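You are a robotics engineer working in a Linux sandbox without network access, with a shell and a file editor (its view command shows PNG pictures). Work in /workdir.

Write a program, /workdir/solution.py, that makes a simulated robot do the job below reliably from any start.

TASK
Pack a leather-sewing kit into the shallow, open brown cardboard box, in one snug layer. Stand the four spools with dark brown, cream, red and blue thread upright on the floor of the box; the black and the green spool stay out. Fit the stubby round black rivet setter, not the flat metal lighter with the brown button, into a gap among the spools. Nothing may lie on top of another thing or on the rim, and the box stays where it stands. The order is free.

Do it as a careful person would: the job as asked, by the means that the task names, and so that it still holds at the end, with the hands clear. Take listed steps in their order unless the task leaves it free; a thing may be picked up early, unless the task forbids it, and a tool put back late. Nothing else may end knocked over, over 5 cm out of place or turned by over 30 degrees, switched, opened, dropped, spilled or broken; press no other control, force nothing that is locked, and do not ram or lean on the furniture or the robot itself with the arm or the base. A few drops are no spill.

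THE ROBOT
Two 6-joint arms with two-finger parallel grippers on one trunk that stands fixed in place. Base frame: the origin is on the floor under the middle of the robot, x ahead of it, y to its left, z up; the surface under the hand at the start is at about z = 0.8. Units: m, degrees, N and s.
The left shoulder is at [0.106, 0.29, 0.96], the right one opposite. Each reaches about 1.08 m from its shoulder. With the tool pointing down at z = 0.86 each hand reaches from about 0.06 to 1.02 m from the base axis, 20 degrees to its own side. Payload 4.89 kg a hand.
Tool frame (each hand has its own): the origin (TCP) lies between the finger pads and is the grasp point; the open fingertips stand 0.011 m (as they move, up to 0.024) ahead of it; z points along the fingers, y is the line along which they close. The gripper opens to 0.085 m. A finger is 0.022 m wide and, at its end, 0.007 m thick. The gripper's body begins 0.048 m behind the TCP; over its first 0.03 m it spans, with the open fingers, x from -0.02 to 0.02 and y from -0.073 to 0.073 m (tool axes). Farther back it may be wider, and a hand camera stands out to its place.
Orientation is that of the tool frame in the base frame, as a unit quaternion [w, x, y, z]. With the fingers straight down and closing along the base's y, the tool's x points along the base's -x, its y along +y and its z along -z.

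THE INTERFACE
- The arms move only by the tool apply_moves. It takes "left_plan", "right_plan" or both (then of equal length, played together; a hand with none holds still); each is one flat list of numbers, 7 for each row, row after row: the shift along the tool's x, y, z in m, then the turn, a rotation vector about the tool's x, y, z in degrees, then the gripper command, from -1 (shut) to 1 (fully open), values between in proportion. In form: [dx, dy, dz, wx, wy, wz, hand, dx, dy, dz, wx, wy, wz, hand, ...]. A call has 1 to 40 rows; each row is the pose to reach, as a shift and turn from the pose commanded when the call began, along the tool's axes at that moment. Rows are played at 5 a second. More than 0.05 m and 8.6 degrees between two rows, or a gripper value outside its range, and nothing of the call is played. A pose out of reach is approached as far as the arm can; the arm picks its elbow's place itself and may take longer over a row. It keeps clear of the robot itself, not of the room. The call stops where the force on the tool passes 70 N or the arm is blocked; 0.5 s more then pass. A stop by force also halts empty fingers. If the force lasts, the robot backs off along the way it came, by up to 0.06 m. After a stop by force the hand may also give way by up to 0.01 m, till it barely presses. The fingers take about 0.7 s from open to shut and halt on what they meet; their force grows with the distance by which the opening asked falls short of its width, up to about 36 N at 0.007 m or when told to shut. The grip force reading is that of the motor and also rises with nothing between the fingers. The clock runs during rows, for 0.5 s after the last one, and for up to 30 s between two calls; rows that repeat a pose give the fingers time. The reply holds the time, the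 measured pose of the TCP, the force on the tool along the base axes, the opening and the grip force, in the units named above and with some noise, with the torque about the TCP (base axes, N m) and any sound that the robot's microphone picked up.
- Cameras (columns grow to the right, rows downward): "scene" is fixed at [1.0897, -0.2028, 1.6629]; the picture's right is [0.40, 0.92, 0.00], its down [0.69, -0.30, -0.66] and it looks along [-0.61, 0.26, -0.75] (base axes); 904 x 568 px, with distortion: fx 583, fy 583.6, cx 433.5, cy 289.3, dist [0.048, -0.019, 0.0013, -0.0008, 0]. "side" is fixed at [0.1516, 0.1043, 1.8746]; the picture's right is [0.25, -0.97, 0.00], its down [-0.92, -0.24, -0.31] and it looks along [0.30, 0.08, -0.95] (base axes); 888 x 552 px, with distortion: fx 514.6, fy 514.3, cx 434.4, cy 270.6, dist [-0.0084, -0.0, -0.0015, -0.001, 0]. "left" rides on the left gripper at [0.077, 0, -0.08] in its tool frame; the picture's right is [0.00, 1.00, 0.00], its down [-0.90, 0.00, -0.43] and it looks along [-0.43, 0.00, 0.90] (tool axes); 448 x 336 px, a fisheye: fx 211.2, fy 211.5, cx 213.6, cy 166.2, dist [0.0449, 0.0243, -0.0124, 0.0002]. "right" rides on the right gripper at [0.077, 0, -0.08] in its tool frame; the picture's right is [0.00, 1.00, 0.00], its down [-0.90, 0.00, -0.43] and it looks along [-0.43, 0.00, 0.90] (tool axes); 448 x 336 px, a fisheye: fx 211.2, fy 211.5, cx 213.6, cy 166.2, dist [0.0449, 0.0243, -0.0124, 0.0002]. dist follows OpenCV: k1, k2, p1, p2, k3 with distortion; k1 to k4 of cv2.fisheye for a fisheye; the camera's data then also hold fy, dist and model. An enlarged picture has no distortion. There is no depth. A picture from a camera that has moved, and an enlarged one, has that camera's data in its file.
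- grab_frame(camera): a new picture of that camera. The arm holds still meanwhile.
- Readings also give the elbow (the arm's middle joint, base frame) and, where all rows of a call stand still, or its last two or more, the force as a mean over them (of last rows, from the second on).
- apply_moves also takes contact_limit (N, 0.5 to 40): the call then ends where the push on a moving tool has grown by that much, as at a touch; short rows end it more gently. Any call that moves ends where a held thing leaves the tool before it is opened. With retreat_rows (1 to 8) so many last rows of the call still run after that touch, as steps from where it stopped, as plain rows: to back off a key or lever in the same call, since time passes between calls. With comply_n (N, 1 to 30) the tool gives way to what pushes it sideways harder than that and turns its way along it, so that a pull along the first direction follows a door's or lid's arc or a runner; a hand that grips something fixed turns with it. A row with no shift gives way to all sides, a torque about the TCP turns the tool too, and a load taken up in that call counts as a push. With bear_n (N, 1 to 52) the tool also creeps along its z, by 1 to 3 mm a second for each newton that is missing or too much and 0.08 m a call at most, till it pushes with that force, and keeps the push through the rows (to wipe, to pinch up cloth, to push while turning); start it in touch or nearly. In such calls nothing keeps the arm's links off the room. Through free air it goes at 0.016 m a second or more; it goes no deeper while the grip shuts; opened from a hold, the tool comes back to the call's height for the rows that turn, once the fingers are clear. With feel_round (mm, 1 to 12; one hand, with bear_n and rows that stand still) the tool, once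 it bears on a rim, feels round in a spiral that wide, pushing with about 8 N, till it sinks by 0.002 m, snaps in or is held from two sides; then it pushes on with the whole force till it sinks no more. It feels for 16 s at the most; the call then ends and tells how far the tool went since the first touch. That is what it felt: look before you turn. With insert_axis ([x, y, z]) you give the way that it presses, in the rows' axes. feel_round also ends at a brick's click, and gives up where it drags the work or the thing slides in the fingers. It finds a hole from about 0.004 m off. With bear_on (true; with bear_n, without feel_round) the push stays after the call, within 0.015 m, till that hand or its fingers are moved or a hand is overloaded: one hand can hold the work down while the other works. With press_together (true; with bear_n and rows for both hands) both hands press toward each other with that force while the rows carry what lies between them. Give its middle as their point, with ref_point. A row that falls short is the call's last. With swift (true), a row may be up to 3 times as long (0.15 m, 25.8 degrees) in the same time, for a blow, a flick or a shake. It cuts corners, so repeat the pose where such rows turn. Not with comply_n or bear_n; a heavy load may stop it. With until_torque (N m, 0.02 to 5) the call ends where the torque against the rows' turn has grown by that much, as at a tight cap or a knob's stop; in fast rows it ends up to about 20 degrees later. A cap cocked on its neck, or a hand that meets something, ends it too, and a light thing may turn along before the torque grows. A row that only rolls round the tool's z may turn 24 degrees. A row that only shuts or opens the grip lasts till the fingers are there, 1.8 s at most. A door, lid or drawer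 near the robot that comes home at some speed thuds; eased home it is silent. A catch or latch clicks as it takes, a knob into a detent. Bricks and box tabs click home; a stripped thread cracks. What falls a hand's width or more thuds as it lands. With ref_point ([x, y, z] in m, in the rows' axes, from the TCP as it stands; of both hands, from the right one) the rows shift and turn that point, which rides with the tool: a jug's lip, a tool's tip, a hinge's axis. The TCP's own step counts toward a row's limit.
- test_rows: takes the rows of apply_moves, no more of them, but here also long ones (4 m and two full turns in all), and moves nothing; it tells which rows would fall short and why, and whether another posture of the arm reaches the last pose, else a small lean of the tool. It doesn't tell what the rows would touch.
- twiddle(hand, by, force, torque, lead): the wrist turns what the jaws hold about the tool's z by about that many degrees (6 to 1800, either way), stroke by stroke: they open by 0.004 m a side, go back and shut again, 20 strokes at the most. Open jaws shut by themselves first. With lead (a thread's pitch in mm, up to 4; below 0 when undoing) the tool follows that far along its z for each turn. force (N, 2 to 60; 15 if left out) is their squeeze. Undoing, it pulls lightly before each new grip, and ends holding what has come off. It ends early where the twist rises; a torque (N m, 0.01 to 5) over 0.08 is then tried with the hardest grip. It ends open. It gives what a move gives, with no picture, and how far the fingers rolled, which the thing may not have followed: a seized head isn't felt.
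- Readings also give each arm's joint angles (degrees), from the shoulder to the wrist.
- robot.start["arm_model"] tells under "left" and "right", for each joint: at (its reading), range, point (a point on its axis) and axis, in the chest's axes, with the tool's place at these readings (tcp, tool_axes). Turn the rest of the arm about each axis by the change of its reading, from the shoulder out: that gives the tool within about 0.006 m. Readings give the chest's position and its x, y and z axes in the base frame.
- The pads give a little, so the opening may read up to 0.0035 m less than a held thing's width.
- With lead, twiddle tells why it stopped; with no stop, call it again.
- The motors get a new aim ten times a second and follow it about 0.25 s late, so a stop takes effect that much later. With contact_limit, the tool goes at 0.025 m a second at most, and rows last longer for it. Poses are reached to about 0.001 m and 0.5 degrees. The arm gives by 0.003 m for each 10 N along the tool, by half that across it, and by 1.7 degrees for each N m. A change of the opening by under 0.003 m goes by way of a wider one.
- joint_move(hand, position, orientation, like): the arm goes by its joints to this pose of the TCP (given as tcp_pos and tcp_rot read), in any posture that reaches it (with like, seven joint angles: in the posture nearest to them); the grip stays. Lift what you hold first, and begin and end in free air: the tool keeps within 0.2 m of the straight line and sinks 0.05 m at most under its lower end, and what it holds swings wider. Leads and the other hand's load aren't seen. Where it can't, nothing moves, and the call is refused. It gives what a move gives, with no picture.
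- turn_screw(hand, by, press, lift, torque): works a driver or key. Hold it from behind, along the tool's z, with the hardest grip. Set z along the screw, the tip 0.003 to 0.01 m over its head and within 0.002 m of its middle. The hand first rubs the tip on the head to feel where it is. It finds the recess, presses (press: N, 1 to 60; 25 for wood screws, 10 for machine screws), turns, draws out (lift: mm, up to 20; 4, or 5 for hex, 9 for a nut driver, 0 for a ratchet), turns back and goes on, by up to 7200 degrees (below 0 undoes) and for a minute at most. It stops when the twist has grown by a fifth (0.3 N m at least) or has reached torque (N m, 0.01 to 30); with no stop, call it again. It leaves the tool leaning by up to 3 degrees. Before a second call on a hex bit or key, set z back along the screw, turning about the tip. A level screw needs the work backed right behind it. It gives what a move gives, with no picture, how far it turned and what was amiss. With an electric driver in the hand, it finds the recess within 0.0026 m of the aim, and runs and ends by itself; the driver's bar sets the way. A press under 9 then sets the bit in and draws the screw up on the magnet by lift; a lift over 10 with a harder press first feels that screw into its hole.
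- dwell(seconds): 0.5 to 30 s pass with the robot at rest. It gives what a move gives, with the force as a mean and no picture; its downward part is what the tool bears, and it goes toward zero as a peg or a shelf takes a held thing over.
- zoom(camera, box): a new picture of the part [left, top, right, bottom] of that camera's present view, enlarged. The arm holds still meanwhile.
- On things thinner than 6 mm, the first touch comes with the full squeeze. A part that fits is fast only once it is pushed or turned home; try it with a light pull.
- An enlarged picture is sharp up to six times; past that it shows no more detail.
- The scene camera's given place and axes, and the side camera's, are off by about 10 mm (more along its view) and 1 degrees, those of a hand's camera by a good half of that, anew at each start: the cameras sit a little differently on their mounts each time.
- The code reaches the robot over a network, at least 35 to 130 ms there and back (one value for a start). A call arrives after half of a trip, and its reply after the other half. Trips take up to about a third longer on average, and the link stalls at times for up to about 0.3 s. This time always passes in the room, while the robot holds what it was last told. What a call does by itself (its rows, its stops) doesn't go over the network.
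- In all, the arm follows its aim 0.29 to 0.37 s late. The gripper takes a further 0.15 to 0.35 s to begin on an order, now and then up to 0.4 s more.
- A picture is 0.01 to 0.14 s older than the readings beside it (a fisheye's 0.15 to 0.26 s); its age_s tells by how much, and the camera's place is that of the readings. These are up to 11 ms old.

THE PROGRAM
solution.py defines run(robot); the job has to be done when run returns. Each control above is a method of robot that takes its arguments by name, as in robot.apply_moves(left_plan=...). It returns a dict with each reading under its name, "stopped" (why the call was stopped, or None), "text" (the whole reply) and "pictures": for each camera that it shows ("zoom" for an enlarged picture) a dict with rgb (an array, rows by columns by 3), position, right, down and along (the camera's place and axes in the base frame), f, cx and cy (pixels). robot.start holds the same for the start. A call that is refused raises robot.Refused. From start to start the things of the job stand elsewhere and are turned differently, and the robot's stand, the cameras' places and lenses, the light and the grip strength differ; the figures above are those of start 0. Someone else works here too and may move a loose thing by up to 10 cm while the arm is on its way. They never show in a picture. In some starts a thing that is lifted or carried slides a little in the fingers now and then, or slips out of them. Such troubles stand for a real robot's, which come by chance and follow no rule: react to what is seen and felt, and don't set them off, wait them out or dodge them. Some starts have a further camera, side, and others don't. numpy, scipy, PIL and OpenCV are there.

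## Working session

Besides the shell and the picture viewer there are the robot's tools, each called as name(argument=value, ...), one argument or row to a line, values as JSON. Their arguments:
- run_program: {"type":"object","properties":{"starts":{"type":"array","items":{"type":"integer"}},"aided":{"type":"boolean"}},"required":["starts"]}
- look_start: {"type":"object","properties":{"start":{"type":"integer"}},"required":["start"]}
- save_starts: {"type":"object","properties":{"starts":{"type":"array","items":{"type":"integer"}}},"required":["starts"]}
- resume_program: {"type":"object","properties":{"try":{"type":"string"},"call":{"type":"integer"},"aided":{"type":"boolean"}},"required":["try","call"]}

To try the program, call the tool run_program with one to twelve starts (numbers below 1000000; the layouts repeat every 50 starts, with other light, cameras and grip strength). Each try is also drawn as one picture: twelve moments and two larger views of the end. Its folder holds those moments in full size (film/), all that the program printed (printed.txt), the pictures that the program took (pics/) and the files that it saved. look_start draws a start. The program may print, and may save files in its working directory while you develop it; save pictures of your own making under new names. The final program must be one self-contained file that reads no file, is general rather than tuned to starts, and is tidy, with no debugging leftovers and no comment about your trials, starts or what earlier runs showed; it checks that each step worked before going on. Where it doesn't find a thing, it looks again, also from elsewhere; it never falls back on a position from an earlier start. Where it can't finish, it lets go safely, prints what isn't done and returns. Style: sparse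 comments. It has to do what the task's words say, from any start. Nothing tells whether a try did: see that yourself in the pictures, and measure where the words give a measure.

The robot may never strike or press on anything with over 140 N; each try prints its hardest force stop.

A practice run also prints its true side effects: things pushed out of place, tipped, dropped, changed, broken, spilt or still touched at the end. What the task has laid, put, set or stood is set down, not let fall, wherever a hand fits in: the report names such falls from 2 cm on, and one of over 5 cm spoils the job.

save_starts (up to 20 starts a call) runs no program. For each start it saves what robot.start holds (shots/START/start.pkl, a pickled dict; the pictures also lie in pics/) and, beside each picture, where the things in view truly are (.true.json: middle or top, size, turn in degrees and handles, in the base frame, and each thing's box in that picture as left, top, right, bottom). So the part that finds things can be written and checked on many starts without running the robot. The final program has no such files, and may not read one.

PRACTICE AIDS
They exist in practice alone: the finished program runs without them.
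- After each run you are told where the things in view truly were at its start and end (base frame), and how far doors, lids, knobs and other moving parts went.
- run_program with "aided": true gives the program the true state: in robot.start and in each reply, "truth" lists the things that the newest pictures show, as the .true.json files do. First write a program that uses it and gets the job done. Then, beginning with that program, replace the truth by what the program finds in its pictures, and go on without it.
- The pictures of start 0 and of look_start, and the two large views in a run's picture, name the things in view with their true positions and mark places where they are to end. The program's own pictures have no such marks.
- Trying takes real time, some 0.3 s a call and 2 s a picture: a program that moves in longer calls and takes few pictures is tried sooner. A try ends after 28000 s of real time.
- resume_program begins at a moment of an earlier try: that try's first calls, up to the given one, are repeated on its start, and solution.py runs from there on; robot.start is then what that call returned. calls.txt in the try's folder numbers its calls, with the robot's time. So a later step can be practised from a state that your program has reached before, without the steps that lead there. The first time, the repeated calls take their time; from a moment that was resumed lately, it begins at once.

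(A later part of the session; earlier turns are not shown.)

```bash
cd /workdir && sed -n 1,520p dev/ctl.py
```

```text
# ---------------------------------------------------------------- arms

class Setback(Exception):
    """A step that did not work out; the job goes on from a new look."""


class Missing(Exception):
    """Something that no look has shown."""


def turn(vector):
    return Rotation.from_rotvec(vector, degrees=True).as_matrix()


def pointing(yaw, roll=0, pitch=0):
    """Tool axes with the fingers down, facing yaw, camera behind; roll swings the tips left, pitch back."""
    return turn([0, 0, yaw]) @ turn([roll, 0, 0]) @ turn([0, pitch, 0]) @ np.diag([-1.0, 1.0, -1.0])


def fingertip(gap):
    """How far the fingertips stand ahead of the TCP."""
    return np.interp(gap, [0.021, 0.042, 0.051, 0.064, 0.085], [0.024, 0.0221, 0.0206, 0.0181, 0.0109])


class Hand:
    def __init__(self, robot, name):
        self.robot, self.name = robot, name
        self.base = np.array(robot.start["arm_model"][name]["point"][0][:2])
        self.side = np.sign(self.base[1])
        self.mount, self.grip = np.zeros(6), 1.0
        self.taken_from = None
        self.read(robot.start)
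        self.aim = self.rot

    def read(self, reply):
        self.pos = np.array(reply[f"{self.name}_tcp_pos"], float)
        self.rot = Rotation.from_quat(np.roll(reply[f"{self.name}_tcp_rot"], -1)).as_matrix()
        self.gap = reply[f"{self.name}_finger_gap"]

    def twist(self, xy, yaw):
        """How far the wrist is turned from the middle of its range when it faces yaw over xy."""
        return wrap(yaw - bearing(xy[:2] - self.base) - 12 * self.side)

    def easier(self, xy, yaw):
        return min((yaw, yaw + 180), key=lambda option: abs(self.twist(xy, option)))

    def play(self, rows, **options):
        plan = [float(value) for row in rows for value in (*row, self.grip)]
        reply = self.robot.apply_moves(**{f"{self.name}_plan": plan}, **options)
        self.read(reply)
        return not reply["stopped"]

    def move(self, pos, rot=None, step=0.04, **options):
        """Straight to a pose, never turning through the wrist's stop. False if something halted it."""
        self.aim = self.aim if rot is None else rot
        for _ in range(6):
            spin = sum(sign * (self.twist(p, bearing(r[:, 1]) - 90) + bearing(p[:2] - self.base))
                       for sign, p, r in ((1, pos, self.aim), (-1, self.pos, self.rot)))
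            lean = Rotation.from_matrix(self.aim @ (turn([0, 0, spin]) @ self.rot).T).as_rotvec(degrees=True)
            count = int(max(norm(pos - self.pos) / step, (abs(spin) + norm(lean)) / 8)) + 1
            rows = []
            for t in np.arange(1, min(count, 20) + 1) / count:
                swing = Rotation.from_matrix(self.rot.T @ turn(t * lean) @ turn([0, 0, t * spin]) @ self.rot)
                rows.append([*self.rot.T @ (pos - self.pos) * t, *swing.as_rotvec(degrees=True)])
            if not self.play(rows, **options):
                return False
            if count <= 20:
                break
        return True

    def settle(self, pos, rot=None, step=0.04):
        for _ in range(3):
            if not self.move(pos, rot, step):
                raise Setback("the hand was halted")
            if norm(self.pos - pos) < 0.0009:
                break
        if norm(self.pos - pos) > 0.003:
            raise Setback("a place is out of reach")

    def rise(self, z):
        if self.pos[2] < z - 0.005:
            self.move(at(self.pos, z), step=0.02)

    def fly(self, pos, rot=None, step=0.04):
        """Over the top of the kit; the crowded back of the bench is entered and left head-on."""
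        self.rise(CLEAR)
        stops = [np.array([BACK, end[1], max(self.pos[2], pos[2])]) for end in (self.pos, pos) if end[0] > BACK + 0.05]
        if len(stops) == 2 and abs(pos[1] - self.pos[1]) < 0.12:
            stops = []
        for stop in (*stops, pos):
            if not self.move(stop, rot, step):
                raise Setback("the hand was halted")

    def lower(self, pos, overshoot=0.0):
        """Gently down to pos; a touch above it counts once it is felt twice. Gives the height still left."""
        last = np.inf
        for _ in range(4):
            self.move(pos - [0, 0, overshoot], step=0.005, contact_limit=5)
            left = self.pos[2] - pos[2]
            if left < 0.001 or last - left < 0.0015 or self.lost_hold():
                break
            last = left
            self.move(self.pos + [0, 0, 0.003])
        return left

    def trim(self, pos):
        """Steps to pos again till its height is met closely."""
        for _ in range(12):
            if abs(self.pos[2] - pos[2]) < 0.0006:
                break
            self.move(pos, contact_limit=5)

    def open(self, gap):
        grip = float(np.clip(2 * gap / OPEN - 1, -1, 1))
        if grip != self.grip:
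            self.grip = grip
            self.play([[0] * 6])
        self.taken_from = None

    def grasp(self, width):
        self.open(0)
        self.taken_from = self.pos, self.aim
        if abs(self.gap - width) > 0.0045:
            self.open(max(self.gap, width) + 0.01)
            raise Setback("the grip missed")

    def pick(self, pos, width, leeway=0.004):
        if self.lower(pos) > leeway:
            raise Setback("something is in the fingers' way")
        self.grasp(width)

    def holds(self):
        return self.taken_from is not None and self.gap > 0.008

    def lost_hold(self):
        return self.taken_from is not None and not self.holds()

    def set_down(self, pos, leeway):
        """Lowers what is held till it rests, no more than leeway above pos, and lets go."""
        left = self.lower(pos, overshoot=0.006)
        if self.lost_hold():
            raise Setback("it slipped out of the fingers")
        if left > leeway:
            raise Setback("it came to rest on something")
        self.release()

    def release(self):
        self.open(self.gap + 0.01)
        self.rise(CLEAR)

    def put_back(self):
        if self.holds():
            pos, rot = self.taken_from
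            self.rise(CLEAR)
            self.move(at(pos, CLEAR), rot)
            self.lower(pos, overshoot=0.004)
        self.release()

    def park(self):
        self.rise(0.97)
        self.fly(np.array([0.45, 0.48 * self.side, 1.12]), pointing(0))

    def look(self):
        self.read(self.robot.dwell(seconds=0.5))
        return View(self.robot.grab_frame(camera=self.name)["pictures"][self.name], self.mount)

    def look_from(self, pos, rot):
        self.fly(pos, rot)
        return self.look()

    def zoom(self, view, point, radius):
        """An enlarged picture of what lies round a point of the present view."""
        size = np.array(view.rgb.shape[1::-1])
        half = int(np.clip(view.focal[0] * radius / norm(point - view.pos), 30, size.min() / 2 - 1))
        middle = np.clip(view.project(point), half, size - half).astype(int)
        box = [*(middle - half).tolist(), *(middle + half).tolist()]
        return View(self.robot.zoom(camera=self.name, box=box)["pictures"]["zoom"], self.mount)


# ---------------------------------------------------------------- the job

def room(xy, yaw, reach, obstacles):
    """Least distance from the two fingers, standing within reach of xy, to obstacles (x, y, radius)."""
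    if not len(obstacles):
        return np.inf
    obstacles = np.array(obstacles)
    beyond = np.abs((obstacles[:, :2] - xy) @ frame(yaw).T) - [0.011, reach]
    return (np.hypot(*np.maximum(beyond, 0).T) - obstacles[:, 2]).min()


class Job:
    def __init__(self, robot):
        self.robot = robot
        self.hands = [Hand(robot, "left"), Hand(robot, "right")]
        self.hand = self.hands[0]
        self.box, self.box_leads = None, []
        self.loose, self.foreign, self.packed = [], [], []
        self.boxed_setter, self.setter_set_down = None, False
        self.strip = []

    def use(self, xy):
        hand = min(self.hands, key=lambda h: norm(h.base - xy[:2]))
        if hand is not self.hand:
            self.hand.park()
            self.hand = hand
        return hand

    # ---- looking

    def survey(self):
        """Each hand calibrates its camera on the wood grain; the same views show box and spools."""
        for hand in self.hands:
            hand.park()
        for hand in self.hands:
            self.use(hand.base)
            views = []
            for shift in (0, 0.05):
                for x, y, z, yaw, pitch in SURVEY:
                    pos = np.array([x, (y + shift) * hand.side, z])
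                    views.append(hand.look_from(pos, pointing(yaw * hand.side, pitch=pitch)))
                hand.mount, agreeing = calibrate(views)
                if agreeing > 200:
                    break
            for view in views:
                self.note_spools(view)
                self.box_leads += box_guesses(view)
        self.strip = [xy[0] for xy in self.loose]

    def tour(self, lookouts):
        """Views of the bench from one lookout after another."""
        for x, y, z, yaw in lookouts:
            hand = self.use(np.array([x, y]))
            hand.open(OPEN)
            yield hand.look_from(np.array([x, y, z]), pointing(yaw))

    def lookouts(self):
        return sorted(LOOKOUTS, key=lambda lookout: lookout[1] * self.hand.side < 0)

    def in_box(self, xy, margin=0.0):
        return self.box is not None and (np.abs(frame(self.box[1]) @ (xy - self.box[0])) < BOX_HALF + margin).all()

    def note_spools(self, view):
        tops = [xy for xy in spool_tops(view, view.pos, 0.36, TABLE + SPOOL_H)
                if min(norm(xy - hand.base) for hand in self.hands) < REACH
                and all(norm(xy - other) > 0.03 for other in self.foreign) and not self.in_box(xy)]
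        self.loose = tops + [xy for xy in self.loose if all(norm(xy - top) > 0.035 for top in tops)]
        return tops

    def find_box(self):
        """Measures the box from above and gives that enlarged view."""
        lookouts = self.tour(self.lookouts())
        leads = self.box_leads if self.box is None else [(1, *self.box)]
        for _ in range(14):
            while not leads:
                view = None if self.hand.holds() else next(lookouts, None)
                if view is None:
                    raise (Setback if self.hand.holds() else Missing)("the box is not to be seen")
                leads = box_guesses(view)
            _, xy, yaw = max(leads, key=lambda lead: lead[0])
            hand = self.hand if norm(xy - self.hand.base) < REACH - 0.05 or self.hand.holds() else self.use(xy)
            facing = hand.easier(xy, bearing(hand.aim[:, 1]) - 90)
            view = hand.look_from(at(xy + 0.047 * heading(facing), 0.97), pointing(facing))
            close = hand.zoom(view, at(xy, RIM), 0.095)
            found, yaw, sides = max((fit_box(close, xy, yaw + k) for k in (0, 90)), key=lambda fit: fit[2].sum())
            if sides.mean() > 0.6 and np.sort(sides)[1] > 0.5:
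                self.box = found, yaw
                return view, close
            leads = [lead for lead in leads + box_guesses(view) if norm(lead[1] - xy) > 0.008]
        raise Missing("the box is not to be seen")

    def inspect(self):
        if self.hand.pos[2] > CLEAR - 0.01:
            self.hand.open(OPEN)
        view, close = self.find_box()
        self.packed = [xy for xy in spool_tops(close, self.box[0], 0.075, FLOOR + SPOOL_H) if self.in_box(xy, -0.018)]
        setter = find_setter(close, self.box[0], FLOOR)
        self.boxed_setter = setter if setter and self.in_box(setter[0], -0.01) else None
        self.note_spools(view)
        self.loose = [xy for xy in self.loose if not self.in_box(xy)]

    def corners(self):
        return self.box[0] + (np.array([[1, 1], [1, -1], [-1, 1], [-1, -1]]) * CORNER) @ frame(self.box[1])

    def free_corners(self, spools):
        corners = list(self.corners())
        for xy in sorted(spools, key=lambda xy: min(norm(xy - c) for c in corners)):
            corners.pop(int(np.argmin([norm(xy - c) for c in corners])))
        return corners

    def obstacles(self, xy):
        walls = box_outline(*self.box, at(self.box[0], 1))[0]
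        spools = [s for s in self.loose + self.foreign + self.packed if norm(s - xy) > 0.02]
        return [(*p[:2], 0.003) for p in walls] + [(*s, SPOOL_R) for s in spools]

    # ---- spools

    def next_spool(self):
        """Brings a hand to rest over a wanted spool; gives its place and the corner it is to fill."""
        lookouts = self.tour(self.lookouts())
        height = HOVER
        for _ in range(10):
            while not self.loose:
                view = next(lookouts, None)
                if view is None:
                    raise Missing("a spool is not to be seen")
                self.note_spools(view)
            xy = min(self.loose, key=lambda s: norm(s - self.hand.pos[:2]) + (s[1] * self.hand.side < 0))
            hand = self.use(xy)
            corner = max(self.free_corners(self.packed), key=lambda c: norm(c - xy))
            wish, obstacles = hand.easier(xy, bearing(corner - self.box[0]) + 90), self.obstacles(xy)
            yaw = max((hand.easier(xy, wish + d) for d in np.arange(0, 180, 15)),
                      key=lambda y: min(room(xy, y, 0.047, obstacles), 0.015) - abs(wrap(y - wish)) * 1e-5)
            hand.open(0.065)
            hand.fly(at(xy, max(height, CLEAR)), pointing(yaw))
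            hand.settle(at(xy, height), step=0.02)
            view = hand.look()
            self.loose = [s for s in self.loose if norm(s - xy) > 0.02]
            top = next((top for top in self.note_spools(view) if norm(top - xy) < 0.02), None)
            if top is None:
                if any(norm(top - xy) < 0.02 for top in self.note_spools(hand.look_from(at(xy, 1.06), hand.aim))):
                    height += 0.03
            elif norm(top - xy) < 0.008:
                self.loose = [s for s in self.loose if s is not top]
                if thread_colour(view, top) in WANTED:
                    return top, corner
                self.foreign.append(top)
        raise Setback("no spool could be made out from close by")

    def carry(self, pos, rot):
        """Takes what is held to a pose over the box and checks that the box is still there."""
        hand = self.hand
        try:
            hand.fly(pos, rot, step=0.03)
            hand.settle(pos, rot)
        finally:
            if not hand.holds():
                raise Setback("it slipped out of the fingers")
        xy, yaw, sides = fit_box(hand.zoom(hand.look(), at(self.box[0], RIM), 0.08), *self.box, (0.004, 0.003))
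        if min(sides[::2].max(), sides[1::2].max()) < 0.25 or norm(xy - self.box[0]) > 0.005:
            raise Setback("the box is not where it was")

    def fetch_spool(self):
        xy, corner = self.next_spool()
        hand, grip_z = self.hand, SPOOL_H - 0.028 + fingertip(2 * SPOOL_R)
        hand.settle(at(xy, HOVER - 0.005))
        hand.pick(at(xy, TABLE + grip_z), SPOOL_GAP)
        hand.rise(CLEAR)
        diagonal = bearing(corner - self.box[0])
        place = self.box[0] + 0.02 * heading(diagonal)
        self.carry(at(place, CLEAR), pointing(hand.easier(place, diagonal + 90)))
        hand.set_down(at(place, FLOOR + grip_z), 0.028)

    def stray_spool(self, tolerance):
        """A packed spool that is not yet in its corner, with that corner."""
        for k, xy in enumerate(self.packed):
            corner = min(self.free_corners(self.packed[:k] + self.packed[k + 1:]), key=lambda c: norm(c - xy))
            if (np.abs(frame(self.box[1]) @ (xy - self.box[0])) < CORNER - tolerance).any():
                return xy, corner
        return None

    def snug(self, xy, corner):
        """Moves a spool into a corner by its top flange, with the fingers above the rim."""
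        hand, z = self.hand, RIM + 0.0025 + fingertip(2 * SPOOL_R)
        others = [(*s, SPOOL_R) for s in self.packed if norm(s - xy) > 0.02]
        wish = hand.easier(xy, bearing(corner - self.box[0]) + 90)
        yaw = max((hand.easier(xy, wish + d) for d in np.arange(0, 180, 15)),
                  key=lambda y: min(room(xy, y, 0.037, others), room(corner, y, 0.037, others), 0.008)
                  - abs(wrap(y - wish)) * 1e-5)
        hand.open(0.054)
        hand.fly(at(xy, CLEAR), pointing(yaw))
        hand.settle(at(xy, HOVER))
        hand.pick(at(xy, z), SPOOL_GAP, leeway=0.003)
        hand.taken_from = None
        hand.move(at(xy, z + 0.003))
        hand.settle(at(corner, z + 0.003), step=0.005)
        hand.lower(at(corner, z), overshoot=0.003)
        hand.release()

    # ---- fallen spools

    def make_out_fallen(self, view, pose):
        close = self.hand.zoom(view, pose[:3], 0.065)
        guesses = [pose, *spool_guesses(close, pose, 0.024, LYING + LEANING, 4)]
        return next(iter(fallen_spools(close, guesses, 0.67)), None)

    def search(self):
        """Looks till all spools are accounted for; gives the pose of a fallen one if it finds that first."""
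        views = self.tour([(*self.box[0], 1.0, 0), *self.lookouts()])
        while len(self.packed + self.loose) < len(WANTED) and (view := next(views, None)):
            self.note_spools(view)
            guesses = spool_guesses(view, self.hand.pos, 0.2, LYING, 8)
            if self.in_box(self.hand.pos[:2]):
                guesses += spool_guesses(view, self.box[0], 0.11, LEANING, 14)
            for lead in fallen_spools(view, guesses, 0.48)[:4] if len(self.packed + self.loose) < len(WANTED) else []:
                pose = self.make_out_fallen(view, lead)
                if pose is not None:
                    return pose
        return None

    def free_spot(self, near):
        """A place with room all round, on the strip of the bench where the kit stood."""
        xs, obstacles = [*self.strip, self.box[0][0]], np.array(self.obstacles(near))[:, :2]
        spots = [np.array([(min(xs) + max(xs)) / 2, y * self.hand.side]) for y in np.arange(0, 0.56, 0.02)]
        return max(spots, key=lambda spot: min(np.hypot(*(obstacles - spot).T).min(), 0.16) - 0.01 * norm(spot - near))

    def shift_fallen(self, pose, spot):
        """Takes a spool from above, by its sides or, where only they are free, its ends, and lays it at spot."""
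        hand, (xy, (z, axis, tilt)) = self.hand, np.split(pose, [2])
        obstacles = self.obstacles(xy)
        by_ends = tilt > 75 and room(xy, axis, 0.042, obstacles) < min(room(xy, axis + 90, 0.045, obstacles), 0)
        width, swing = (SPOOL_H, 90) if by_ends else (SPOOL_GAP, 0)
        above = fingertip(width) - 0.008
        hand.open(width + 0.014)
        hand.settle(at(xy, max(z + 0.065, HOVER)), pointing(hand.easier(xy, axis + swing)))
        hand.pick(at(xy, z + above), width, leeway=0.005)
        height = max(hand.pos[2] + 0.05, CLEAR)
        hand.rise(height)
        hand.fly(at(spot, height), pointing(hand.easier(spot, 90 + swing)), step=0.03)
        hand.set_down(at(spot, TABLE + SPOOL_R + above), 0.03)

    def stand_up(self, pose):
        """Grips a lying spool with the hand leaning toward one of its ends, and leans it over the other way."""
        hand, xy = self.hand, pose[:2]
        before, after = (pointing(hand.easier(xy, pose[3]), pitch=pitch) for pitch in (-38, 48))
        grip = at(xy, TABLE + SPOOL_R) - 0.011 * before[:, 2]
        hand.open(0.065)
        hand.settle(at(grip, HOVER), before)
        hand.pick(grip, SPOOL_GAP)
        hand.rise(TABLE + 0.055)
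        grip = at(xy, TABLE + SPOOL_H / 2) - 0.011 * after[:, 2]
        hand.move(at(grip, hand.pos[2]), after)
        hand.set_down(grip, 0.015)
        self.loose.append(xy)

    def rescue(self, pose):
        hand = self.use(pose[:2])
        spot = self.free_spot(pose[:2])
        for _ in range(3):
            facing = hand.easier(pose, pose[3])
            hand.open(OPEN)
            view = hand.look_from(at(pose[:2] + 0.05 * heading(facing), pose[2] + 0.13), pointing(facing))
            self.note_spools(view)
            pose = self.make_out_fallen(view, pose)
            if pose is None:
                return
            if pose[4] > 75 and norm(pose[:2] - spot) < 0.04:
                return self.stand_up(pose)
            self.shift_fallen(pose, spot)
            pose = np.array([*spot, TABLE + SPOOL_R, 90, 90])

    # ---- setter

    def spot_setter(self):
        for view in self.tour(BACK_LOOKOUTS + LOOKOUTS):
            leads = [xy for _, xy, _ in setter_guesses(view, view.pos, 0.3, TABLE, 0.002)
                     if min(norm(xy - hand.base) for hand in self.hands) < REACH + 0.08]
            for xy in leads[:4]:
                found = find_setter(self.hand.zoom(view, at(xy, TABLE + HEAD_R), 0.06), xy, TABLE)
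                if found:
                    return found
        raise Missing("the rivet setter is not to be seen")

    def fetch_setter(self):
        """Pinches the setter by its ends, the finger at its shank staying above whatever lies beside it."""
        (xy, axis), ground, roll = (self.boxed_setter, FLOOR, 0) if self.boxed_setter else (self.spot_setter(), TABLE, 8)
        self.setter_set_down = False
        for _ in range(4):
            hand = self.use(xy)
            yaw = hand.easier(xy, axis - 90)
            sign = 1 if abs(wrap(yaw - axis + 90)) < 90 else -1
            hand.open(0.056)
            view = hand.look_from(at(xy + 0.07 * heading(yaw), 0.9), pointing(yaw, roll=14 * sign))
            found = find_setter(hand.zoom(view, at(xy, ground + HEAD_R), 0.05), xy, ground)
            if found is None:
                raise Setback("the rivet setter is not where it was")
            steady, (xy, axis) = norm(found[0] - xy) < 0.005 and abs(wrap(found[1] - axis)) < 10, found
            if steady:
                break
        else:
            raise Setback("the rivet setter did not hold still")

        rot = pointing(axis - 90 * sign, roll=roll * sign)
        far_tip = at(xy + SETTER_GAP / 2 * heading(axis), ground + 0.0122)
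        grip = far_tip - rot @ [0, sign * SETTER_GAP / 2, fingertip(SETTER_GAP)]
        hand.settle(at(grip, HOVER - 0.005), rot)
        if hand.lower(grip) > 0.0015:
            raise Setback("something is in the fingers' way")
        hand.trim(grip)
        hand.grasp(SETTER_GAP)
        hand.move(at(hand.pos, CLEAR), step=0.01)

        place = np.mean(self.packed, 0)
        self.carry(at(place, CLEAR), pointing(hand.easier(place, self.box[1] + 90)))
        hand.set_down(at(place, grip[2] + FLOOR - ground), 0.008)
        self.setter_set_down = True

    # ---- the whole

    def undone(self):
        spools = len(WANTED) - len(self.packed)
        return ([f"{spools} of the spools"] if spools > 0 else []) + (
            [] if self.boxed_setter and self.setter_set_down else ["the rivet setter"])

    def pack(self):
        self.survey()
        snugs = setbacks = 0
        for _ in range(40):
            try:
                self.inspect()
                if not self.undone():
                    return
                fallen = self.search()
                stray = None if self.boxed_setter else self.stray_spool(0.003 + 0.001 * max(snugs - 1, 0))
                snugs = snugs + 1 if stray else 0
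                if fallen is not None:
                    self.rescue(fallen)
                elif stray:
                    self.snug(*stray)
```

```bash
cd /workdir && sed -n 520,560p dev/ctl.py; echo ------; cat dev/hook.py; echo ------; cat dev/drop.py; echo ------; cat dev/data.py; echo -----; cat mk.sh; ls runs | tail -20; du -sh runs; df -h /workdir | tail -1
```

```text
                    self.snug(*stray)
                elif len(self.packed) < len(WANTED):
                    self.fetch_spool()
                else:
                    self.fetch_setter()
            except Setback as setback:
                setbacks += 1
                if setbacks > 12:
                    raise
                print(f"Trying again: {setback}.")
                self.hand.put_back()


def run(robot):
    job = Job(robot)
    for stage in (job.pack, lambda: job.hand.put_back(), lambda: job.hand.park()):
        try:
            stage()
        except (Missing, Setback, robot.Refused) as reason:
            print(f"Giving up: {reason}.")
    print(f"Not packed: {' and '.join(job.undone())}." if job.undone() else "The kit is packed.")
------


# ==== dev hook
import sys, pickle, traceback, time
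_run = run
class _Spy:
    def __init__(s, r):
        s.r = r; s.start = r.start; s.Refused = r.Refused; s.log = []; s.n = 0; s.f = open('log.txt', 'w'); s.known = [np.array(t['centre']) for t in r.start.get('truth', []) if 'centre' in t and t['name'] in ('thread spool', 'rivet setter')]; s.t = 0
    def say(s, *a): print(*a, file=s.f, flush=True)
    def __getattr__(s, name):
        def call(**kw):
            if s.n > 750: raise RuntimeError('cap')
            r = getattr(s.r, name)(**kw); s.n += 1
            st = []; f = sys._getframe(1); job = hand = None
            while f and f.f_code.co_name != 'run':
                st.append(f.f_code.co_name); me = f.f_locals.get('self')
                if isinstance(me, Hand): hand = me
                if isinstance(me, Job): job = me
                f = f.f_back
            tag = '<'.join(x for x in st if x not in ('play', 'move', 'pack', '<lambda>'))
            s.t = r.get('t', s.t)
            cs = [np.array(t['centre']) for t in r.get('truth', []) if t['name'] in ('thread spool', 'rivet setter') and 'centre' in t]
            if hand is not None and 'left_tcp_pos' in r:
                p = np.array(r[hand.name + '_tcp_pos'])
                for c in cs:
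                    if s.known and c[0] < 0.95 and norm(c - p) > 0.05 and all(norm(c - k) > 0.008 for k in s.known): s.say('   NEW', c.tolist(), 'hand dist %.3f' % norm(c - p))
            s.known += [c for c in cs if all(norm(c - k) > 0.004 for k in s.known)]
            if r.get('pictures'):
                s.log.append(dict(n=s.n, tag=tag, hand=hand.name, pic=list(r['pictures'].values())[0], mount=hand.mount.copy(), truth=r.get('truth', [])))
                s.say(s.n, s.t, name, tag)
            elif hand is not None and hand.name + '_tcp_pos' in r:
                h = hand.name; p = np.array(r[h + '_tcp_pos']); held = ''
                for t in r.get('truth', []):
                    if t['name'] in ('thread spool', 'rivet setter') and 'centre' in t and norm(t['centre'] - p) < 0.06:
                        R = Rotation.from_quat(np.roll(r[h + '_tcp_rot'], -1)).as_matrix()
                        held += ' %s%s tilt%s' % (t['name'][:6], np.round(R.T @ (t['centre'] - p) * 1000).astype(int).tolist(), t['tilt'])
                snd = [l for l in r['text'].split('\n') if 'sound' in l or 'hear' in l]
                s.say(s.n, s.t, h[0], tag, np.round(p, 4).tolist(), 'gap', r[h + '_finger_gap'], 'F', list(map(float, r[h + '_ft_force'])), held, (r['stopped'] or '')[:90], *snd)
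            return r
        return call
def run(robot):
    spy = _Spy(robot); t0 = time.time()
    import builtins
    globals()['print'] = lambda *a, **k: builtins.print(*a, **k) if k.get('file') else (builtins.print(spy.n, *a), builtins.print('>>>', *a, file=spy.f))
    try: _run(spy)
    except Exception: builtins.print(traceback.format_exc()[-500:])
    finally: pickle.dump(spy.log, open('ex.pkl', 'wb')); builtins.print('t', spy.t, 'real %.0f' % (time.time() - t0))
------


_carry = Job.carry
def _bad_carry(self, pos, rot):
    robot = self.robot; h = self.hand
    if not hasattr(self, 'rng'):
        self.rng = rng = np.random.default_rng(int(abs(robot.start['left_tcp_pos'][0]) * 1e6 + SEED) % 100000)
        self.when = list(PLAN(rng)); self.count = 0
    rng = self.rng; k = len(self.packed)
    if k not in self.when: return _carry(self, pos, rot)
    self.when.remove(k)
    d = pos - h.pos; L = norm(d)
    if k < 4:
        p = at(self.box[0] + rng.uniform(0, 1) ** 0.5 * FAR * heading(rng.uniform(0, 360)), CLEAR)
        h.fly(p, rot); h.move(p, pointing(bearing(rot[:, 1]) - 90, pitch=rng.choice(PITCH)))
        h.grip = 2 * (h.gap + 0.008) / OPEN - 1; h.play([[0] * 6] * 2)
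        what = np.round(frame(self.box[1]) @ (p[:2] - self.box[0]) * 1000)
    else:
        what = mode = rng.choice(MODES)
        if mode == 'lift': h.move(at(h.pos, rng.uniform(0.86, 0.9)))
        if mode == 'box': h.fly(pos, rot)
        if mode == 'way': h.fly(np.array([max(rng.uniform(0.62, 0.78), 0.62), h.pos[1], CLEAR]))
        if mode == 'near': h.fly(pos + at(0.12 * heading(rng.uniform(-90, 90)), 0), rot)
        step = h.rot.T @ (d / L) * (0.02 if mode in ('way', 'near') else 0); g = 2 * (h.gap + 0.006) / OPEN - 1
        plan = []
        for j in range(1, 6): plan += [*map(float, step * j), 0, 0, 0, g]
        h.read(robot.apply_moves(**{h.name + '_plan': plan})); h.grip = g
    h.taken_from = None
    h.look()
    odd = [(t['name'][:5], t['centre'], t['tilt']) for t in robot.log[-1]['truth'] if 'centre' in t and t['centre'][0] < 0.97 and (t['name'] == 'thread spool' and (t['tilt'] > 2 or t['centre'][2] > 0.83) or k == 4 and t['name'] == 'rivet setter')]
    raise Setback('DROPPED #%d %s %s' % (k, what, odd))
Job.carry = _bad_carry
SEED = 1; FAR = 0.1; PITCH = [0, 40, -40]; MODES = ['lift', 'box', 'way', 'near']
PLAN = lambda rng: sorted(rng.choice(4, 2, replace=False))
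------
import pickle,glob,os,sys,time
sys.path.insert(0,'/workdir/dev'); sys.path.insert(0,'/workdir')
from vis import *
from mont import mont
np.set_printoptions(suppress=True,linewidth=200)
def load(d):
    o=pickle.load(open(d+'/ex.pkl','rb')); M={}
    for e in o: M[e['hand']]=e['mount']
    for e in o: e['v']=View(e['pic'],M[e['hand']]); e['zoom']=e['v'].fisheye is None; e['run']=d.split('/')[-1]
    return o
def runs(pat): return sorted(glob.glob('/workdir/runs/'+pat))
def things(T,name): return [t for t in T if t['name']==name and 'centre' in t]
def bgr(img): return np.clip(img,0,255).astype(np.uint8)[...,::-1].copy()
def show(es,cols=4,w=400,out='/workdir/v/a.png'): cv2.imwrite(out,mont([bgr(e['v'].rgb) for e in es],cols,w,['%s %d'%(e['run'][4:],e['n']) for e in es]))
-----
cd /workdir; cat dev/vis.py dev/ctl.py "$@" > solution.py
013_start56
013_start57
013_start59
013_start62
013_start64
013_start66
013_start69
014_start51
014_start52
014_start55
014_start57
014_start62
014_start69
015_start69
016_start69
017_start100
017_start101
017_start103
017_start104
017_start108
2.6G	runs
/dev/vda        252G  4.1G   78G   5% /
```

```bash
cd /workdir && sh mk.sh && ls runs/017_start104 runs/017_start104/film && grep -n ">>>" runs/017_start10*/log.txt | cut -c1-220
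```

```text
runs/017_start104:
calls.txt
ex.pkl
film
film.png
log.txt
pics
printed.txt
solution.py

runs/017_start104/film:
00_0s.png
01_24s.png
02_65s.png
03_94s.png
04_128s.png
05_186s.png
06_232s.png
07_323s.png
08_412s.png
09_512s.png
10_708s.png
11_766s.png
runs/017_start100/log.txt:64:>>> Trying again: DROPPED #0 [  8. -78.] [('threa', [0.667, 0.18, 0.819], 90)].
runs/017_start100/log.txt:104:>>> Trying again: something is in the fingers' way.
runs/017_start100/log.txt:290:>>> Giving up: a spool is not to be seen.
runs/017_start100/log.txt:292:>>> Not packed: 1 of the spools and the rivet setter.
runs/017_start101/log.txt:67:>>> Trying again: DROPPED #0 [-86.  24.] [].
runs/017_start101/log.txt:231:>>> Trying again: DROPPED #3 [-30.  -4.] [('threa', [0.592, 0.111, 0.871], 11)].
runs/017_start101/log.txt:294:>>> Trying again: it came to rest on something.
runs/017_start101/log.txt:371:>>> Giving up: the box is not to be seen.
runs/017_start101/log.txt:374:>>> Not packed: 1 of the spools and the rivet setter.
runs/017_start103/log.txt:62:>>> Trying again: DROPPED #0 [-2. 97.] [].
runs/017_start103/log.txt:169:>>> Trying again: DROPPED #2 [-17.   7.] [('threa', [0.384, -0.094, 0.823], 90)].
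runs/017_start103/log.txt:326:>>> The kit is packed.
runs/017_start104/log.txt:66:>>> Trying again: DROPPED #0 [70. 66.] [('threa', [0.331, -0.103, 0.819], 90)].
runs/017_start104/log.txt:236:>>> Trying again: DROPPED #2 [40. 29.] [('threa', [0.479, -0.168, 0.823], 90)].
runs/017_start104/log.txt:488:>>> The kit is packed.
runs/017_start108/log.txt:105:>>> Trying again: DROPPED #1 [ 19. -91.] [('threa', [0.376, -0.251, 0.819], 90)].
runs/017_start108/log.txt:131:>>> Trying again: it came to rest on something.
runs/017_start108/log.txt:288:>>> Trying again: DROPPED #3 [64. 76.] [('threa', [0.453, -0.057, 0.819], 90)].
runs/017_start108/log.txt:343:>>> Trying again: the grip missed.
runs/017_start108/log.txt:554:>>> Trying again: a place is out of reach.
runs/017_start108/log.txt:590:>>> Trying again: a place is out of reach.
runs/017_start108/log.txt:625:>>> Trying again: a place is out of reach.
runs/017_start108/log.txt:660:>>> Trying again: a place is out of reach.
runs/017_start108/log.txt:698:>>> Trying again: a place is out of reach.
runs/017_start108/log.txt:734:>>> Trying again: a place is out of reach.
```

```bash
cd /workdir && sed -n '/^150 /,/^215 /p' runs/017_start108/log.txt | cut -c1-200; echo; sed -n '/^6[0-9] /,/^125 /p' runs/017_start100/log.txt | cut -c1-200 | head -70
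```

```text
150 250.2 r settle<shift_fallen<rescue [0.3774, -0.25, 0.8858] gap 0.0531 F [-0.6, 0.0, 0.0]  
151 251.1 r settle<shift_fallen<rescue [0.3763, -0.2503, 0.8849] gap 0.0531 F [-0.7, 0.5, 0.4]  
152 253.9 r lower<pick<shift_fallen<rescue [0.3764, -0.2496, 0.8336] gap 0.0531 F [-0.1, 0.0, -0.2]  thread[1, 1, 15] tilt90 
153 256.0 r open<grasp<pick<shift_fallen<rescue [0.3764, -0.2496, 0.8336] gap 0.0379 F [0.3, 0.5, -0.3]  thread[1, 0, 15] tilt90 
154 257.6 r rise<shift_fallen<rescue [0.3761, -0.2497, 0.9145] gap 0.0379 F [0.3, -0.3, -0.4]  thread[1, 0, 14] tilt90 
155 262.3 r fly<shift_fallen<rescue [0.4464, -0.3572, 0.9141] gap 0.0379 F [-0.1, 0.0, -0.8]  thread[1, 0, 14] tilt91 
156 263.8 r fly<shift_fallen<rescue [0.4613, -0.3806, 0.9164] gap 0.0379 F [0.7, 0.3, -0.2]  thread[2, 1, 14] tilt90 
157 268.2 r lower<set_down<shift_fallen<rescue [0.4618, -0.3805, 0.8337] gap 0.0379 F [1.0, 0.4, 0.7]  thread[1, 0, 15] tilt90 stopped in row 18 (right hand): the force on the tool changed by as much 
158 269.4 r open<release<set_down<shift_fallen<rescue [0.4618, -0.3805, 0.8337] gap 0.0475 F [-0.6, -1.1, -0.2]  thread[1, 0, 15] tilt90 
159 271.1 r rise<release<set_down<shift_fallen<rescue [0.462, -0.3813, 0.9143] gap 0.0475 F [-0.2, -0.1, 0.1]  
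160 272.6 r open<rescue [0.4619, -0.3812, 0.9144] gap 0.0854 F [0.7, 0.3, -0.7]  
161 273.6 r fly<look_from<rescue [0.4611, -0.4296, 0.9525] gap 0.0854 F [-0.3, -0.2, 0.8]  
162 274.7 r look<look_from<rescue [0.4615, -0.4304, 0.9524] gap 0.0854 F [0.0, 0.5, -0.2]  
163 274.7 grab_frame look<look_from<rescue
164 274.7 zoom zoom<make_out_fallen<rescue
165 277.9 r open<stand_up<rescue [0.4615, -0.4304, 0.9524] gap 0.0653 F [0.2, -0.5, 0.5]  
166 279.6 r settle<stand_up<rescue [0.4636, -0.3708, 0.8836] gap 0.0653 F [-0.2, 0.5, -0.7]  
167 280.4 r settle<stand_up<rescue [0.4616, -0.3728, 0.8852] gap 0.0653 F [-0.5, 0.7, -0.4]  
168 281.3 r settle<stand_up<rescue [0.4625, -0.3713, 0.8853] gap 0.0653 F [0.1, 0.3, -0.4]  
169 284.4 r lower<pick<stand_up<rescue [0.4622, -0.3698, 0.8283] gap 0.0653 F [-0.1, 0.2, -0.2]  thread[-2, 0, 13] tilt90 
170 285.8 r open<grasp<pick<stand_up<rescue [0.4624, -0.3698, 0.8288] gap 0.0379 F [-0.5, 0.0, 0.1]  thread[-1, 0, 13] tilt90 
171 286.9 r rise<stand_up<rescue [0.4624, -0.371, 0.855] gap 0.0379 F [-0.1, -0.7, -1.0]  thread[-1, 0, 13] tilt90 
172 289.8 r stand_up<rescue [0.4623, -0.3865, 0.854] gap 0.0379 F [1.0, -0.1, -0.4]  thread[-1, 0, 14] tilt4 
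173 291.6 r lower<set_down<stand_up<rescue [0.4636, -0.3863, 0.8347] gap 0.0379 F [-0.8, 0.1, 1.4]  thread[-1, 0, 13] tilt5 stopped in row 6 (right hand): the force on the tool changed by as much as w
174 292.4 r lower<set_down<stand_up<rescue [0.4635, -0.3863, 0.8377] gap 0.0379 F [0.3, -0.1, -0.3]  thread[-1, 0, 13] tilt4 
175 293.6 r lower<set_down<stand_up<rescue [0.4628, -0.387, 0.8344] gap 0.0379 F [-0.2, 0.6, 1.9]  thread[-1, 0, 13] tilt4 stopped in row 3 (right hand): the force on the tool changed by as much as wa
176 294.9 r open<release<set_down<stand_up<rescue [0.4627, -0.3868, 0.8345] gap 0.0481 F [1.3, -0.2, -0.8]  thread[-3, 0, 13] tilt0 
177 296.5 r rise<release<set_down<stand_up<rescue [0.4625, -0.386, 0.9157] gap 0.0481 F [-0.5, 0.1, -0.6]  
178 297.8 r open<inspect [0.4625, -0.386, 0.916] gap 0.0848 F [0.2, -0.2, 0.1]  
179 302.5 r fly<look_from<find_box<inspect [0.4063, -0.1881, 0.9513] gap 0.0848 F [-0.4, 0.7, 0.7]  
180 305.5 r fly<look_from<find_box<inspect [0.3829, -0.1013, 0.9699] gap 0.0848 F [0.9, 0.3, -0.4]  
181 306.6 r look<look_from<find_box<inspect [0.3828, -0.1015, 0.9698] gap 0.0848 F [0.3, -0.3, 0.9]  
182 306.6 grab_frame look<look_from<find_box<inspect
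183 306.6 zoom zoom<find_box<inspect
184 308.9 r open<next_spool<fetch_spool [0.3828, -0.1015, 0.9698] gap 0.0648 F [-1.2, 1.0, 0.7]  
185 312.9 r fly<next_spool<fetch_spool [0.4619, -0.3785, 0.9169] gap 0.0648 F [0.5, -0.7, -0.4]  
186 314.0 r settle<next_spool<fetch_spool [0.4628, -0.3781, 0.8853] gap 0.0648 F [0.2, -0.2, 0.7]  
187 315.1 r look<next_spool<fetch_spool [0.4629, -0.3782, 0.8851] gap 0.0648 F [0.3, 0.6, -0.4]  
188 315.1 grab_frame look<next_spool<fetch_spool
189 316.2 r settle<fetch_spool [0.4639, -0.3778, 0.8801] gap 0.0648 F [0.2, -0.1, -0.3]  thread[0, -1, 57] tilt0 
190 318.5 r lower<pick<fetch_spool [0.4628, -0.3774, 0.8412] gap 0.0648 F [-0.7, -0.1, -0.4]  thread[-1, -1, 18] tilt0 
191 320.2 r open<grasp<pick<fetch_spool [0.4628, -0.3775, 0.8411] gap 0.0384 F [-0.2, 0.2, 0.4]  thread[-1, 0, 17] tilt0 
192 321.6 r rise<fetch_spool [0.4627, -0.3791, 0.9153] gap 0.0384 F [0.3, 1.5, -0.3]  thread[0, 0, 17] tilt1 
193 324.2 r fly<carry<_bad_carry<fetch_spool [0.3936, -0.1298, 0.9141] gap 0.0384 F [-0.2, -0.6, -0.3]  thread[0, 0, 18] tilt0 
194 325.1 r settle<carry<_bad_carry<fetch_spool [0.3936, -0.1325, 0.9149] gap 0.0384 F [0.1, 0.0, -0.4]  thread[-1, 0, 18] tilt1 
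195 326.1 r look<carry<_bad_carry<fetch_spool [0.3936, -0.1324, 0.9149] gap 0.0384 F [0.9, -0.8, -0.7]  thread[-1, 0, 18] tilt1 
196 326.1 grab_frame look<carry<_bad_carry<fetch_spool
197 326.1 zoom zoom<carry<_bad_carry<fetch_spool
198 330.2 r lower<set_down<fetch_spool [0.3925, -0.1329, 0.8454] gap 0.0384 F [1.0, 0.4, 0.7]  thread[51, -16, 18] tilt0 thread[0, 0, 17] tilt1 stopped in row 16 (right hand): the force on the tool ch
199 331.5 r open<release<set_down<fetch_spool [0.3925, -0.1329, 0.8454] gap 0.0476 F [0.0, -0.2, 0.2]  thread[51, -16, 19] tilt0 thread[-1, 0, 18] tilt0 
200 333.0 r rise<release<set_down<fetch_spool [0.392, -0.132, 0.9146] gap 0.0476 F [-0.2, -0.1, -0.1]  
201 334.4 r open<inspect [0.392, -0.132, 0.9146] gap 0.0854 F [-0.1, 0.7, -0.4]  
202 335.5 r fly<look_from<find_box<inspect [0.4163, -0.1779, 0.9704] gap 0.0854 F [-0.1, 0.6, 0.8]  
203 336.6 r look<look_from<find_box<inspect [0.4161, -0.1778, 0.9702] gap 0.0854 F [0.1, 1.0, 0.2]  
204 336.6 grab_frame look<look_from<find_box<inspect
205 336.6 zoom zoom<find_box<inspect
206 339.1 r open<snug [0.4161, -0.1778, 0.9703] gap 0.0541 F [0.5, 0.4, 0.3]  
207 340.2 r fly<snug [0.3934, -0.1348, 0.914] gap 0.0541 F [0.9, 0.0, 0.5]  
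208 341.1 r settle<snug [0.3952, -0.1339, 0.8875] gap 0.0541 F [0.4, 0.0, 1.1]  
209 341.9 r settle<snug [0.3935, -0.1322, 0.8843] gap 0.0541 F [-0.6, 0.7, 0.2]  thread[-1, -2, 57] tilt0 
210 342.8 r settle<snug [0.3948, -0.1328, 0.8844] gap 0.0541 F [-0.2, -0.2, 0.2]  thread[0, -2, 57] tilt0 
211 344.2 r lower<pick<snug [0.3937, -0.132, 0.864] gap 0.0541 F [0.4, 0.4, -0.1]  thread[-1, -2, 37] tilt0 
212 346.4 r open<grasp<pick<snug [0.3938, -0.132, 0.8642] gap 0.0379 F [-0.6, 0.1, -0.4]  thread[0, 0, 36] tilt0 
213 347.2 r snug [0.3943, -0.1331, 0.8671] gap 0.0379 F [0.9, 0.2, -0.3]  thread[0, -1, 37] tilt1 
214 349.3 r settle<snug [0.4151, -0.1092, 0.8685] gap 0.0379 F [-0.8, -0.1, -0.8]  thread[0, 0, 36] tilt0 
215 350.6 r lower<snug [0.4154, -0.109, 0.8639] gap 0.0379 F [-0.5, 0.0, -0.5]  thread[0, 0, 36] tilt0 stopped in row 2 (right hand): the force on the tool changed by as much as was asked; the 

60 99.1 r _bad_carry<fetch_spool [0.6267, 0.1668, 0.915] gap 0.048 F [0.3, 0.1, 0.3]  
61 100.1 r look<_bad_carry<fetch_spool [0.6267, 0.1668, 0.915] gap 0.048 F [0.4, 0.7, -0.5]  
62 100.1 grab_frame look<_bad_carry<fetch_spool
>>> Trying again: DROPPED #0 [  8. -78.] [('threa', [0.667, 0.18, 0.819], 90)].
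63 101.7 r open<release<put_back [0.6267, 0.1668, 0.915] gap 0.058 F [0.9, -0.1, 0.4]  
64 103.2 r open<inspect [0.6267, 0.1668, 0.915] gap 0.0848 F [-0.1, -0.4, 1.1]  
65 104.5 r fly<look_from<find_box<inspect [0.5941, 0.1144, 0.9698] gap 0.0848 F [0.8, 0.7, -0.1]  
66 105.5 r look<look_from<find_box<inspect [0.5943, 0.1145, 0.9699] gap 0.0848 F [0.0, 0.9, 0.3]  
67 105.5 grab_frame look<look_from<find_box<inspect
68 105.5 zoom zoom<find_box<inspect
69 110.5 r fly<park<use<tour<search [0.4496, -0.4808, 1.1183] gap 0.0848 F [-0.5, -0.2, 0.3]  
70 113.3 l fly<look_from<tour<search [0.5535, 0.1413, 0.9978] gap 0.0849 F [-0.2, 1.2, -0.2]  
71 114.3 l look<look_from<tour<search [0.5534, 0.1413, 0.9978] gap 0.0849 F [0.4, 0.3, 0.2]  
72 114.3 grab_frame look<look_from<tour<search
73 114.3 zoom zoom<make_out_fallen<search
74 129.8 l fly<look_from<rescue [0.6202, 0.1945, 0.9983] gap 0.0849 F [-0.1, -0.6, 0.5]  
75 131.1 l fly<look_from<rescue [0.7109, 0.1932, 0.9536] gap 0.0849 F [0.1, -0.6, 0.3]  
76 132.1 l look<look_from<rescue [0.7107, 0.1933, 0.9537] gap 0.0849 F [0.0, 0.2, 0.3]  
77 132.1 grab_frame look<look_from<rescue
78 132.1 zoom zoom<make_out_fallen<rescue
79 135.6 l open<shift_fallen<rescue [0.7107, 0.1933, 0.9537] gap 0.0533 F [0.5, -0.4, 0.0]  
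80 136.9 l settle<shift_fallen<rescue [0.6692, 0.1796, 0.8835] gap 0.0533 F [1.2, -0.2, 0.1]  
81 137.9 l settle<shift_fallen<rescue [0.6671, 0.1797, 0.8854] gap 0.0533 F [-0.4, -0.1, 1.2]  
82 140.8 l lower<pick<shift_fallen<rescue [0.6671, 0.1778, 0.8334] gap 0.0533 F [0.4, -0.4, -0.4]  thread[-1, 2, 14] tilt90 
83 142.8 l open<grasp<pick<shift_fallen<rescue [0.6672, 0.1779, 0.8335] gap 0.0379 F [0.1, 0.6, 0.5]  thread[0, 0, 14] tilt90 
84 144.5 l rise<shift_fallen<rescue [0.6668, 0.1785, 0.9166] gap 0.0379 F [0.1, 0.4, -0.6]  thread[0, 0, 20] tilt90 
85 147.4 l fly<shift_fallen<rescue [0.4467, 0.3993, 0.9118] gap 0.0379 F [0.1, 0.5, -0.2]  thread[0, 0, 19] tilt90 
86 151.4 l lower<set_down<shift_fallen<rescue [0.4486, 0.401, 0.8381] gap 0.0379 F [-0.3, 0.6, 0.5]  thread[0, 0, 19] tilt90 stopped in row 17 (left hand): the force on the tool changed by as much as 
87 152.3 l lower<set_down<shift_fallen<rescue [0.4484, 0.4009, 0.8408] gap 0.0379 F [0.1, 0.3, -0.4]  thread[0, 1, 19] tilt91 
88 153.5 l lower<set_down<shift_fallen<rescue [0.4481, 0.4007, 0.8384] gap 0.0379 F [-0.7, 0.0, 1.9]  thread[0, 0, 19] tilt90 stopped in row 3 (left hand): the force on the tool changed by as much as 
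89 154.8 l open<release<set_down<shift_fallen<rescue [0.4481, 0.4007, 0.8384] gap 0.0482 F [-0.8, 1.0, -0.6]  thread[1, 0, 19] tilt90 
90 156.3 l rise<release<set_down<shift_fallen<rescue [0.447, 0.4004, 0.9146] gap 0.0482 F [-0.6, 0.0, 0.3]  
91 157.8 l open<rescue [0.447, 0.4004, 0.9147] gap 0.0846 F [-0.4, 0.3, 0.5]  
92 158.9 l fly<look_from<rescue [0.4474, 0.4497, 0.9515] gap 0.0846 F [0.2, -0.4, 0.7]  
93 160.0 l look<look_from<rescue [0.4474, 0.4496, 0.9514] gap 0.0846 F [-0.8, 0.6, -0.6]  
94 160.0 grab_frame look<look_from<rescue
95 160.0 zoom zoom<make_out_fallen<rescue
96 163.4 l open<stand_up<rescue [0.4474, 0.4496, 0.9514] gap 0.0649 F [-0.7, -0.5, 0.7]  
97 165.1 l settle<stand_up<rescue [0.4469, 0.3925, 0.8837] gap 0.0649 F [0.4, -0.8, 0.0]  
98 166.0 l settle<stand_up<rescue [0.4483, 0.3939, 0.8849] gap 0.0649 F [-0.3, 0.8, -0.9]  
99 169.2 l lower<pick<stand_up<rescue [0.4487, 0.3936, 0.834] gap 0.0649 F [0.3, 0.1, 0.6]  thread[4, 1, 16] tilt90 stopped in row 12 (left hand): the force on the tool changed by as much as was asked
100 170.1 l lower<pick<stand_up<rescue [0.4488, 0.3936, 0.8371] gap 0.0649 F [-0.8, -1.0, -0.3]  thread[6, 1, 18] tilt90 
101 171.2 l lower<pick<stand_up<rescue [0.4487, 0.3938, 0.8351] gap 0.0649 F [0.0, 0.0, -0.1]  thread[5, 1, 16] tilt90 stopped in row 2 (left hand): the force on the tool changed by as much as was ask
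>>> Trying again: something is in the fingers' way.
102 172.5 l open<release<put_back [0.4487, 0.3938, 0.8352] gap 0.0748 F [-0.1, 0.3, 0.8]  thread[5, 1, 17] tilt90 
103 174.0 l rise<release<put_back [0.4469, 0.3937, 0.9151] gap 0.0748 F [0.6, -0.1, 0.4]  
104 175.3 l open<inspect [0.447, 0.3937, 0.9152] gap 0.0846 F [-0.5, 0.4, -0.1]  
105 180.0 l fly<look_from<find_box<inspect [0.5257, 0.1795, 0.9528] gap 0.0846 F [-0.6, 0.1, 0.1]  
106 182.7 l fly<look_from<find_box<inspect [0.5528, 0.0929, 0.9699] gap 0.0846 F [0.0, -0.2, 0.5]  
107 183.8 l look<look_from<find_box<inspect [0.5528, 0.093, 0.9699] gap 0.0846 F [0.1, 0.0, 1.0]  
108 183.8 grab_frame look<look_from<find_box<inspect
109 183.8 zoom zoom<find_box<inspect
110 187.9 l fly<look_from<tour<search [0.5535, 0.1406, 1.0] gap 0.0846 F [0.1, 0.9, 0.1]  
111 189.0 l look<look_from<tour<search [0.5533, 0.1405, 1.0004] gap 0.0846 F [0.1, -0.1, -0.5]  
112 189.0 grab_frame look<look_from<tour<search
113 196.6 l open<next_spool<fetch_spool [0.5533, 0.1405, 1.0003] gap 0.0649 F [0.7, -0.7, -0.3]  
114 198.9 l fly<next_spool<fetch_spool [0.4567, 0.2708, 0.9144] gap 0.0649 F [0.5, 0.0, -0.2]  
115 200.0 l settle<next_spool<fetch_spool [0.4557, 0.2723, 0.8849] gap 0.0649 F [-0.2, -0.2, -0.1]  
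116 200.9 l settle<next_spool<fetch_spool [0.4559, 0.2712, 0.885] gap 0.0649 F [-0.2, 0.6, -0.2]  
117 201.9 l look<next_spool<fetch_spool [0.4559, 0.2713, 0.885] gap 0.0649 F [-0.1, -0.2, 0.4]  
118 201.9 grab_frame look<next_spool<fetch_spool
119 203.1 l settle<fetch_spool [0.4563, 0.2712, 0.8803] gap 0.0649 F [0.6, 0.3, -0.7]  thread[-1, 0, 57] tilt0 
120 205.5 l lower<pick<fetch_spool [0.4559, 0.2707, 0.8419] gap 0.0649 F [-0.8, -0.9, -0.3]  thread[-1, 1, 19] tilt0 
121 207.7 l open<grasp<pick<fetch_spool [0.4558, 0.2707, 0.8418] gap 0.0393 F [-0.2, 0.0, 0.0]  thread[-1, 0, 18] tilt0 
122 209.2 l rise<fetch_spool [0.455, 0.2703, 0.9149] gap 0.0393 F [0.1, -0.4, 0.6]  thread[-1, 0, 18] tilt1 
123 211.4 l fly<carry<_bad_carry<fetch_spool [0.5706, 0.1306, 0.9143] gap 0.0393 F [0.0, -0.8, -0.5]  thread[-1, 0, 18] tilt0 
124 212.3 l settle<carry<_bad_carry<fetch_spool [0.5705, 0.1309, 0.9144] gap 0.0393 F [-0.4, 0.8, 0.3]  thread[-1, 0, 18] tilt0 
125 213.3 l look<carry<_bad_carry<fetch_spool [0.5705, 0.1309, 0.9144] gap 0.0393 F [-0.2, 0.8, -0.5]  thread[-1, 0, 18] tilt0 
```

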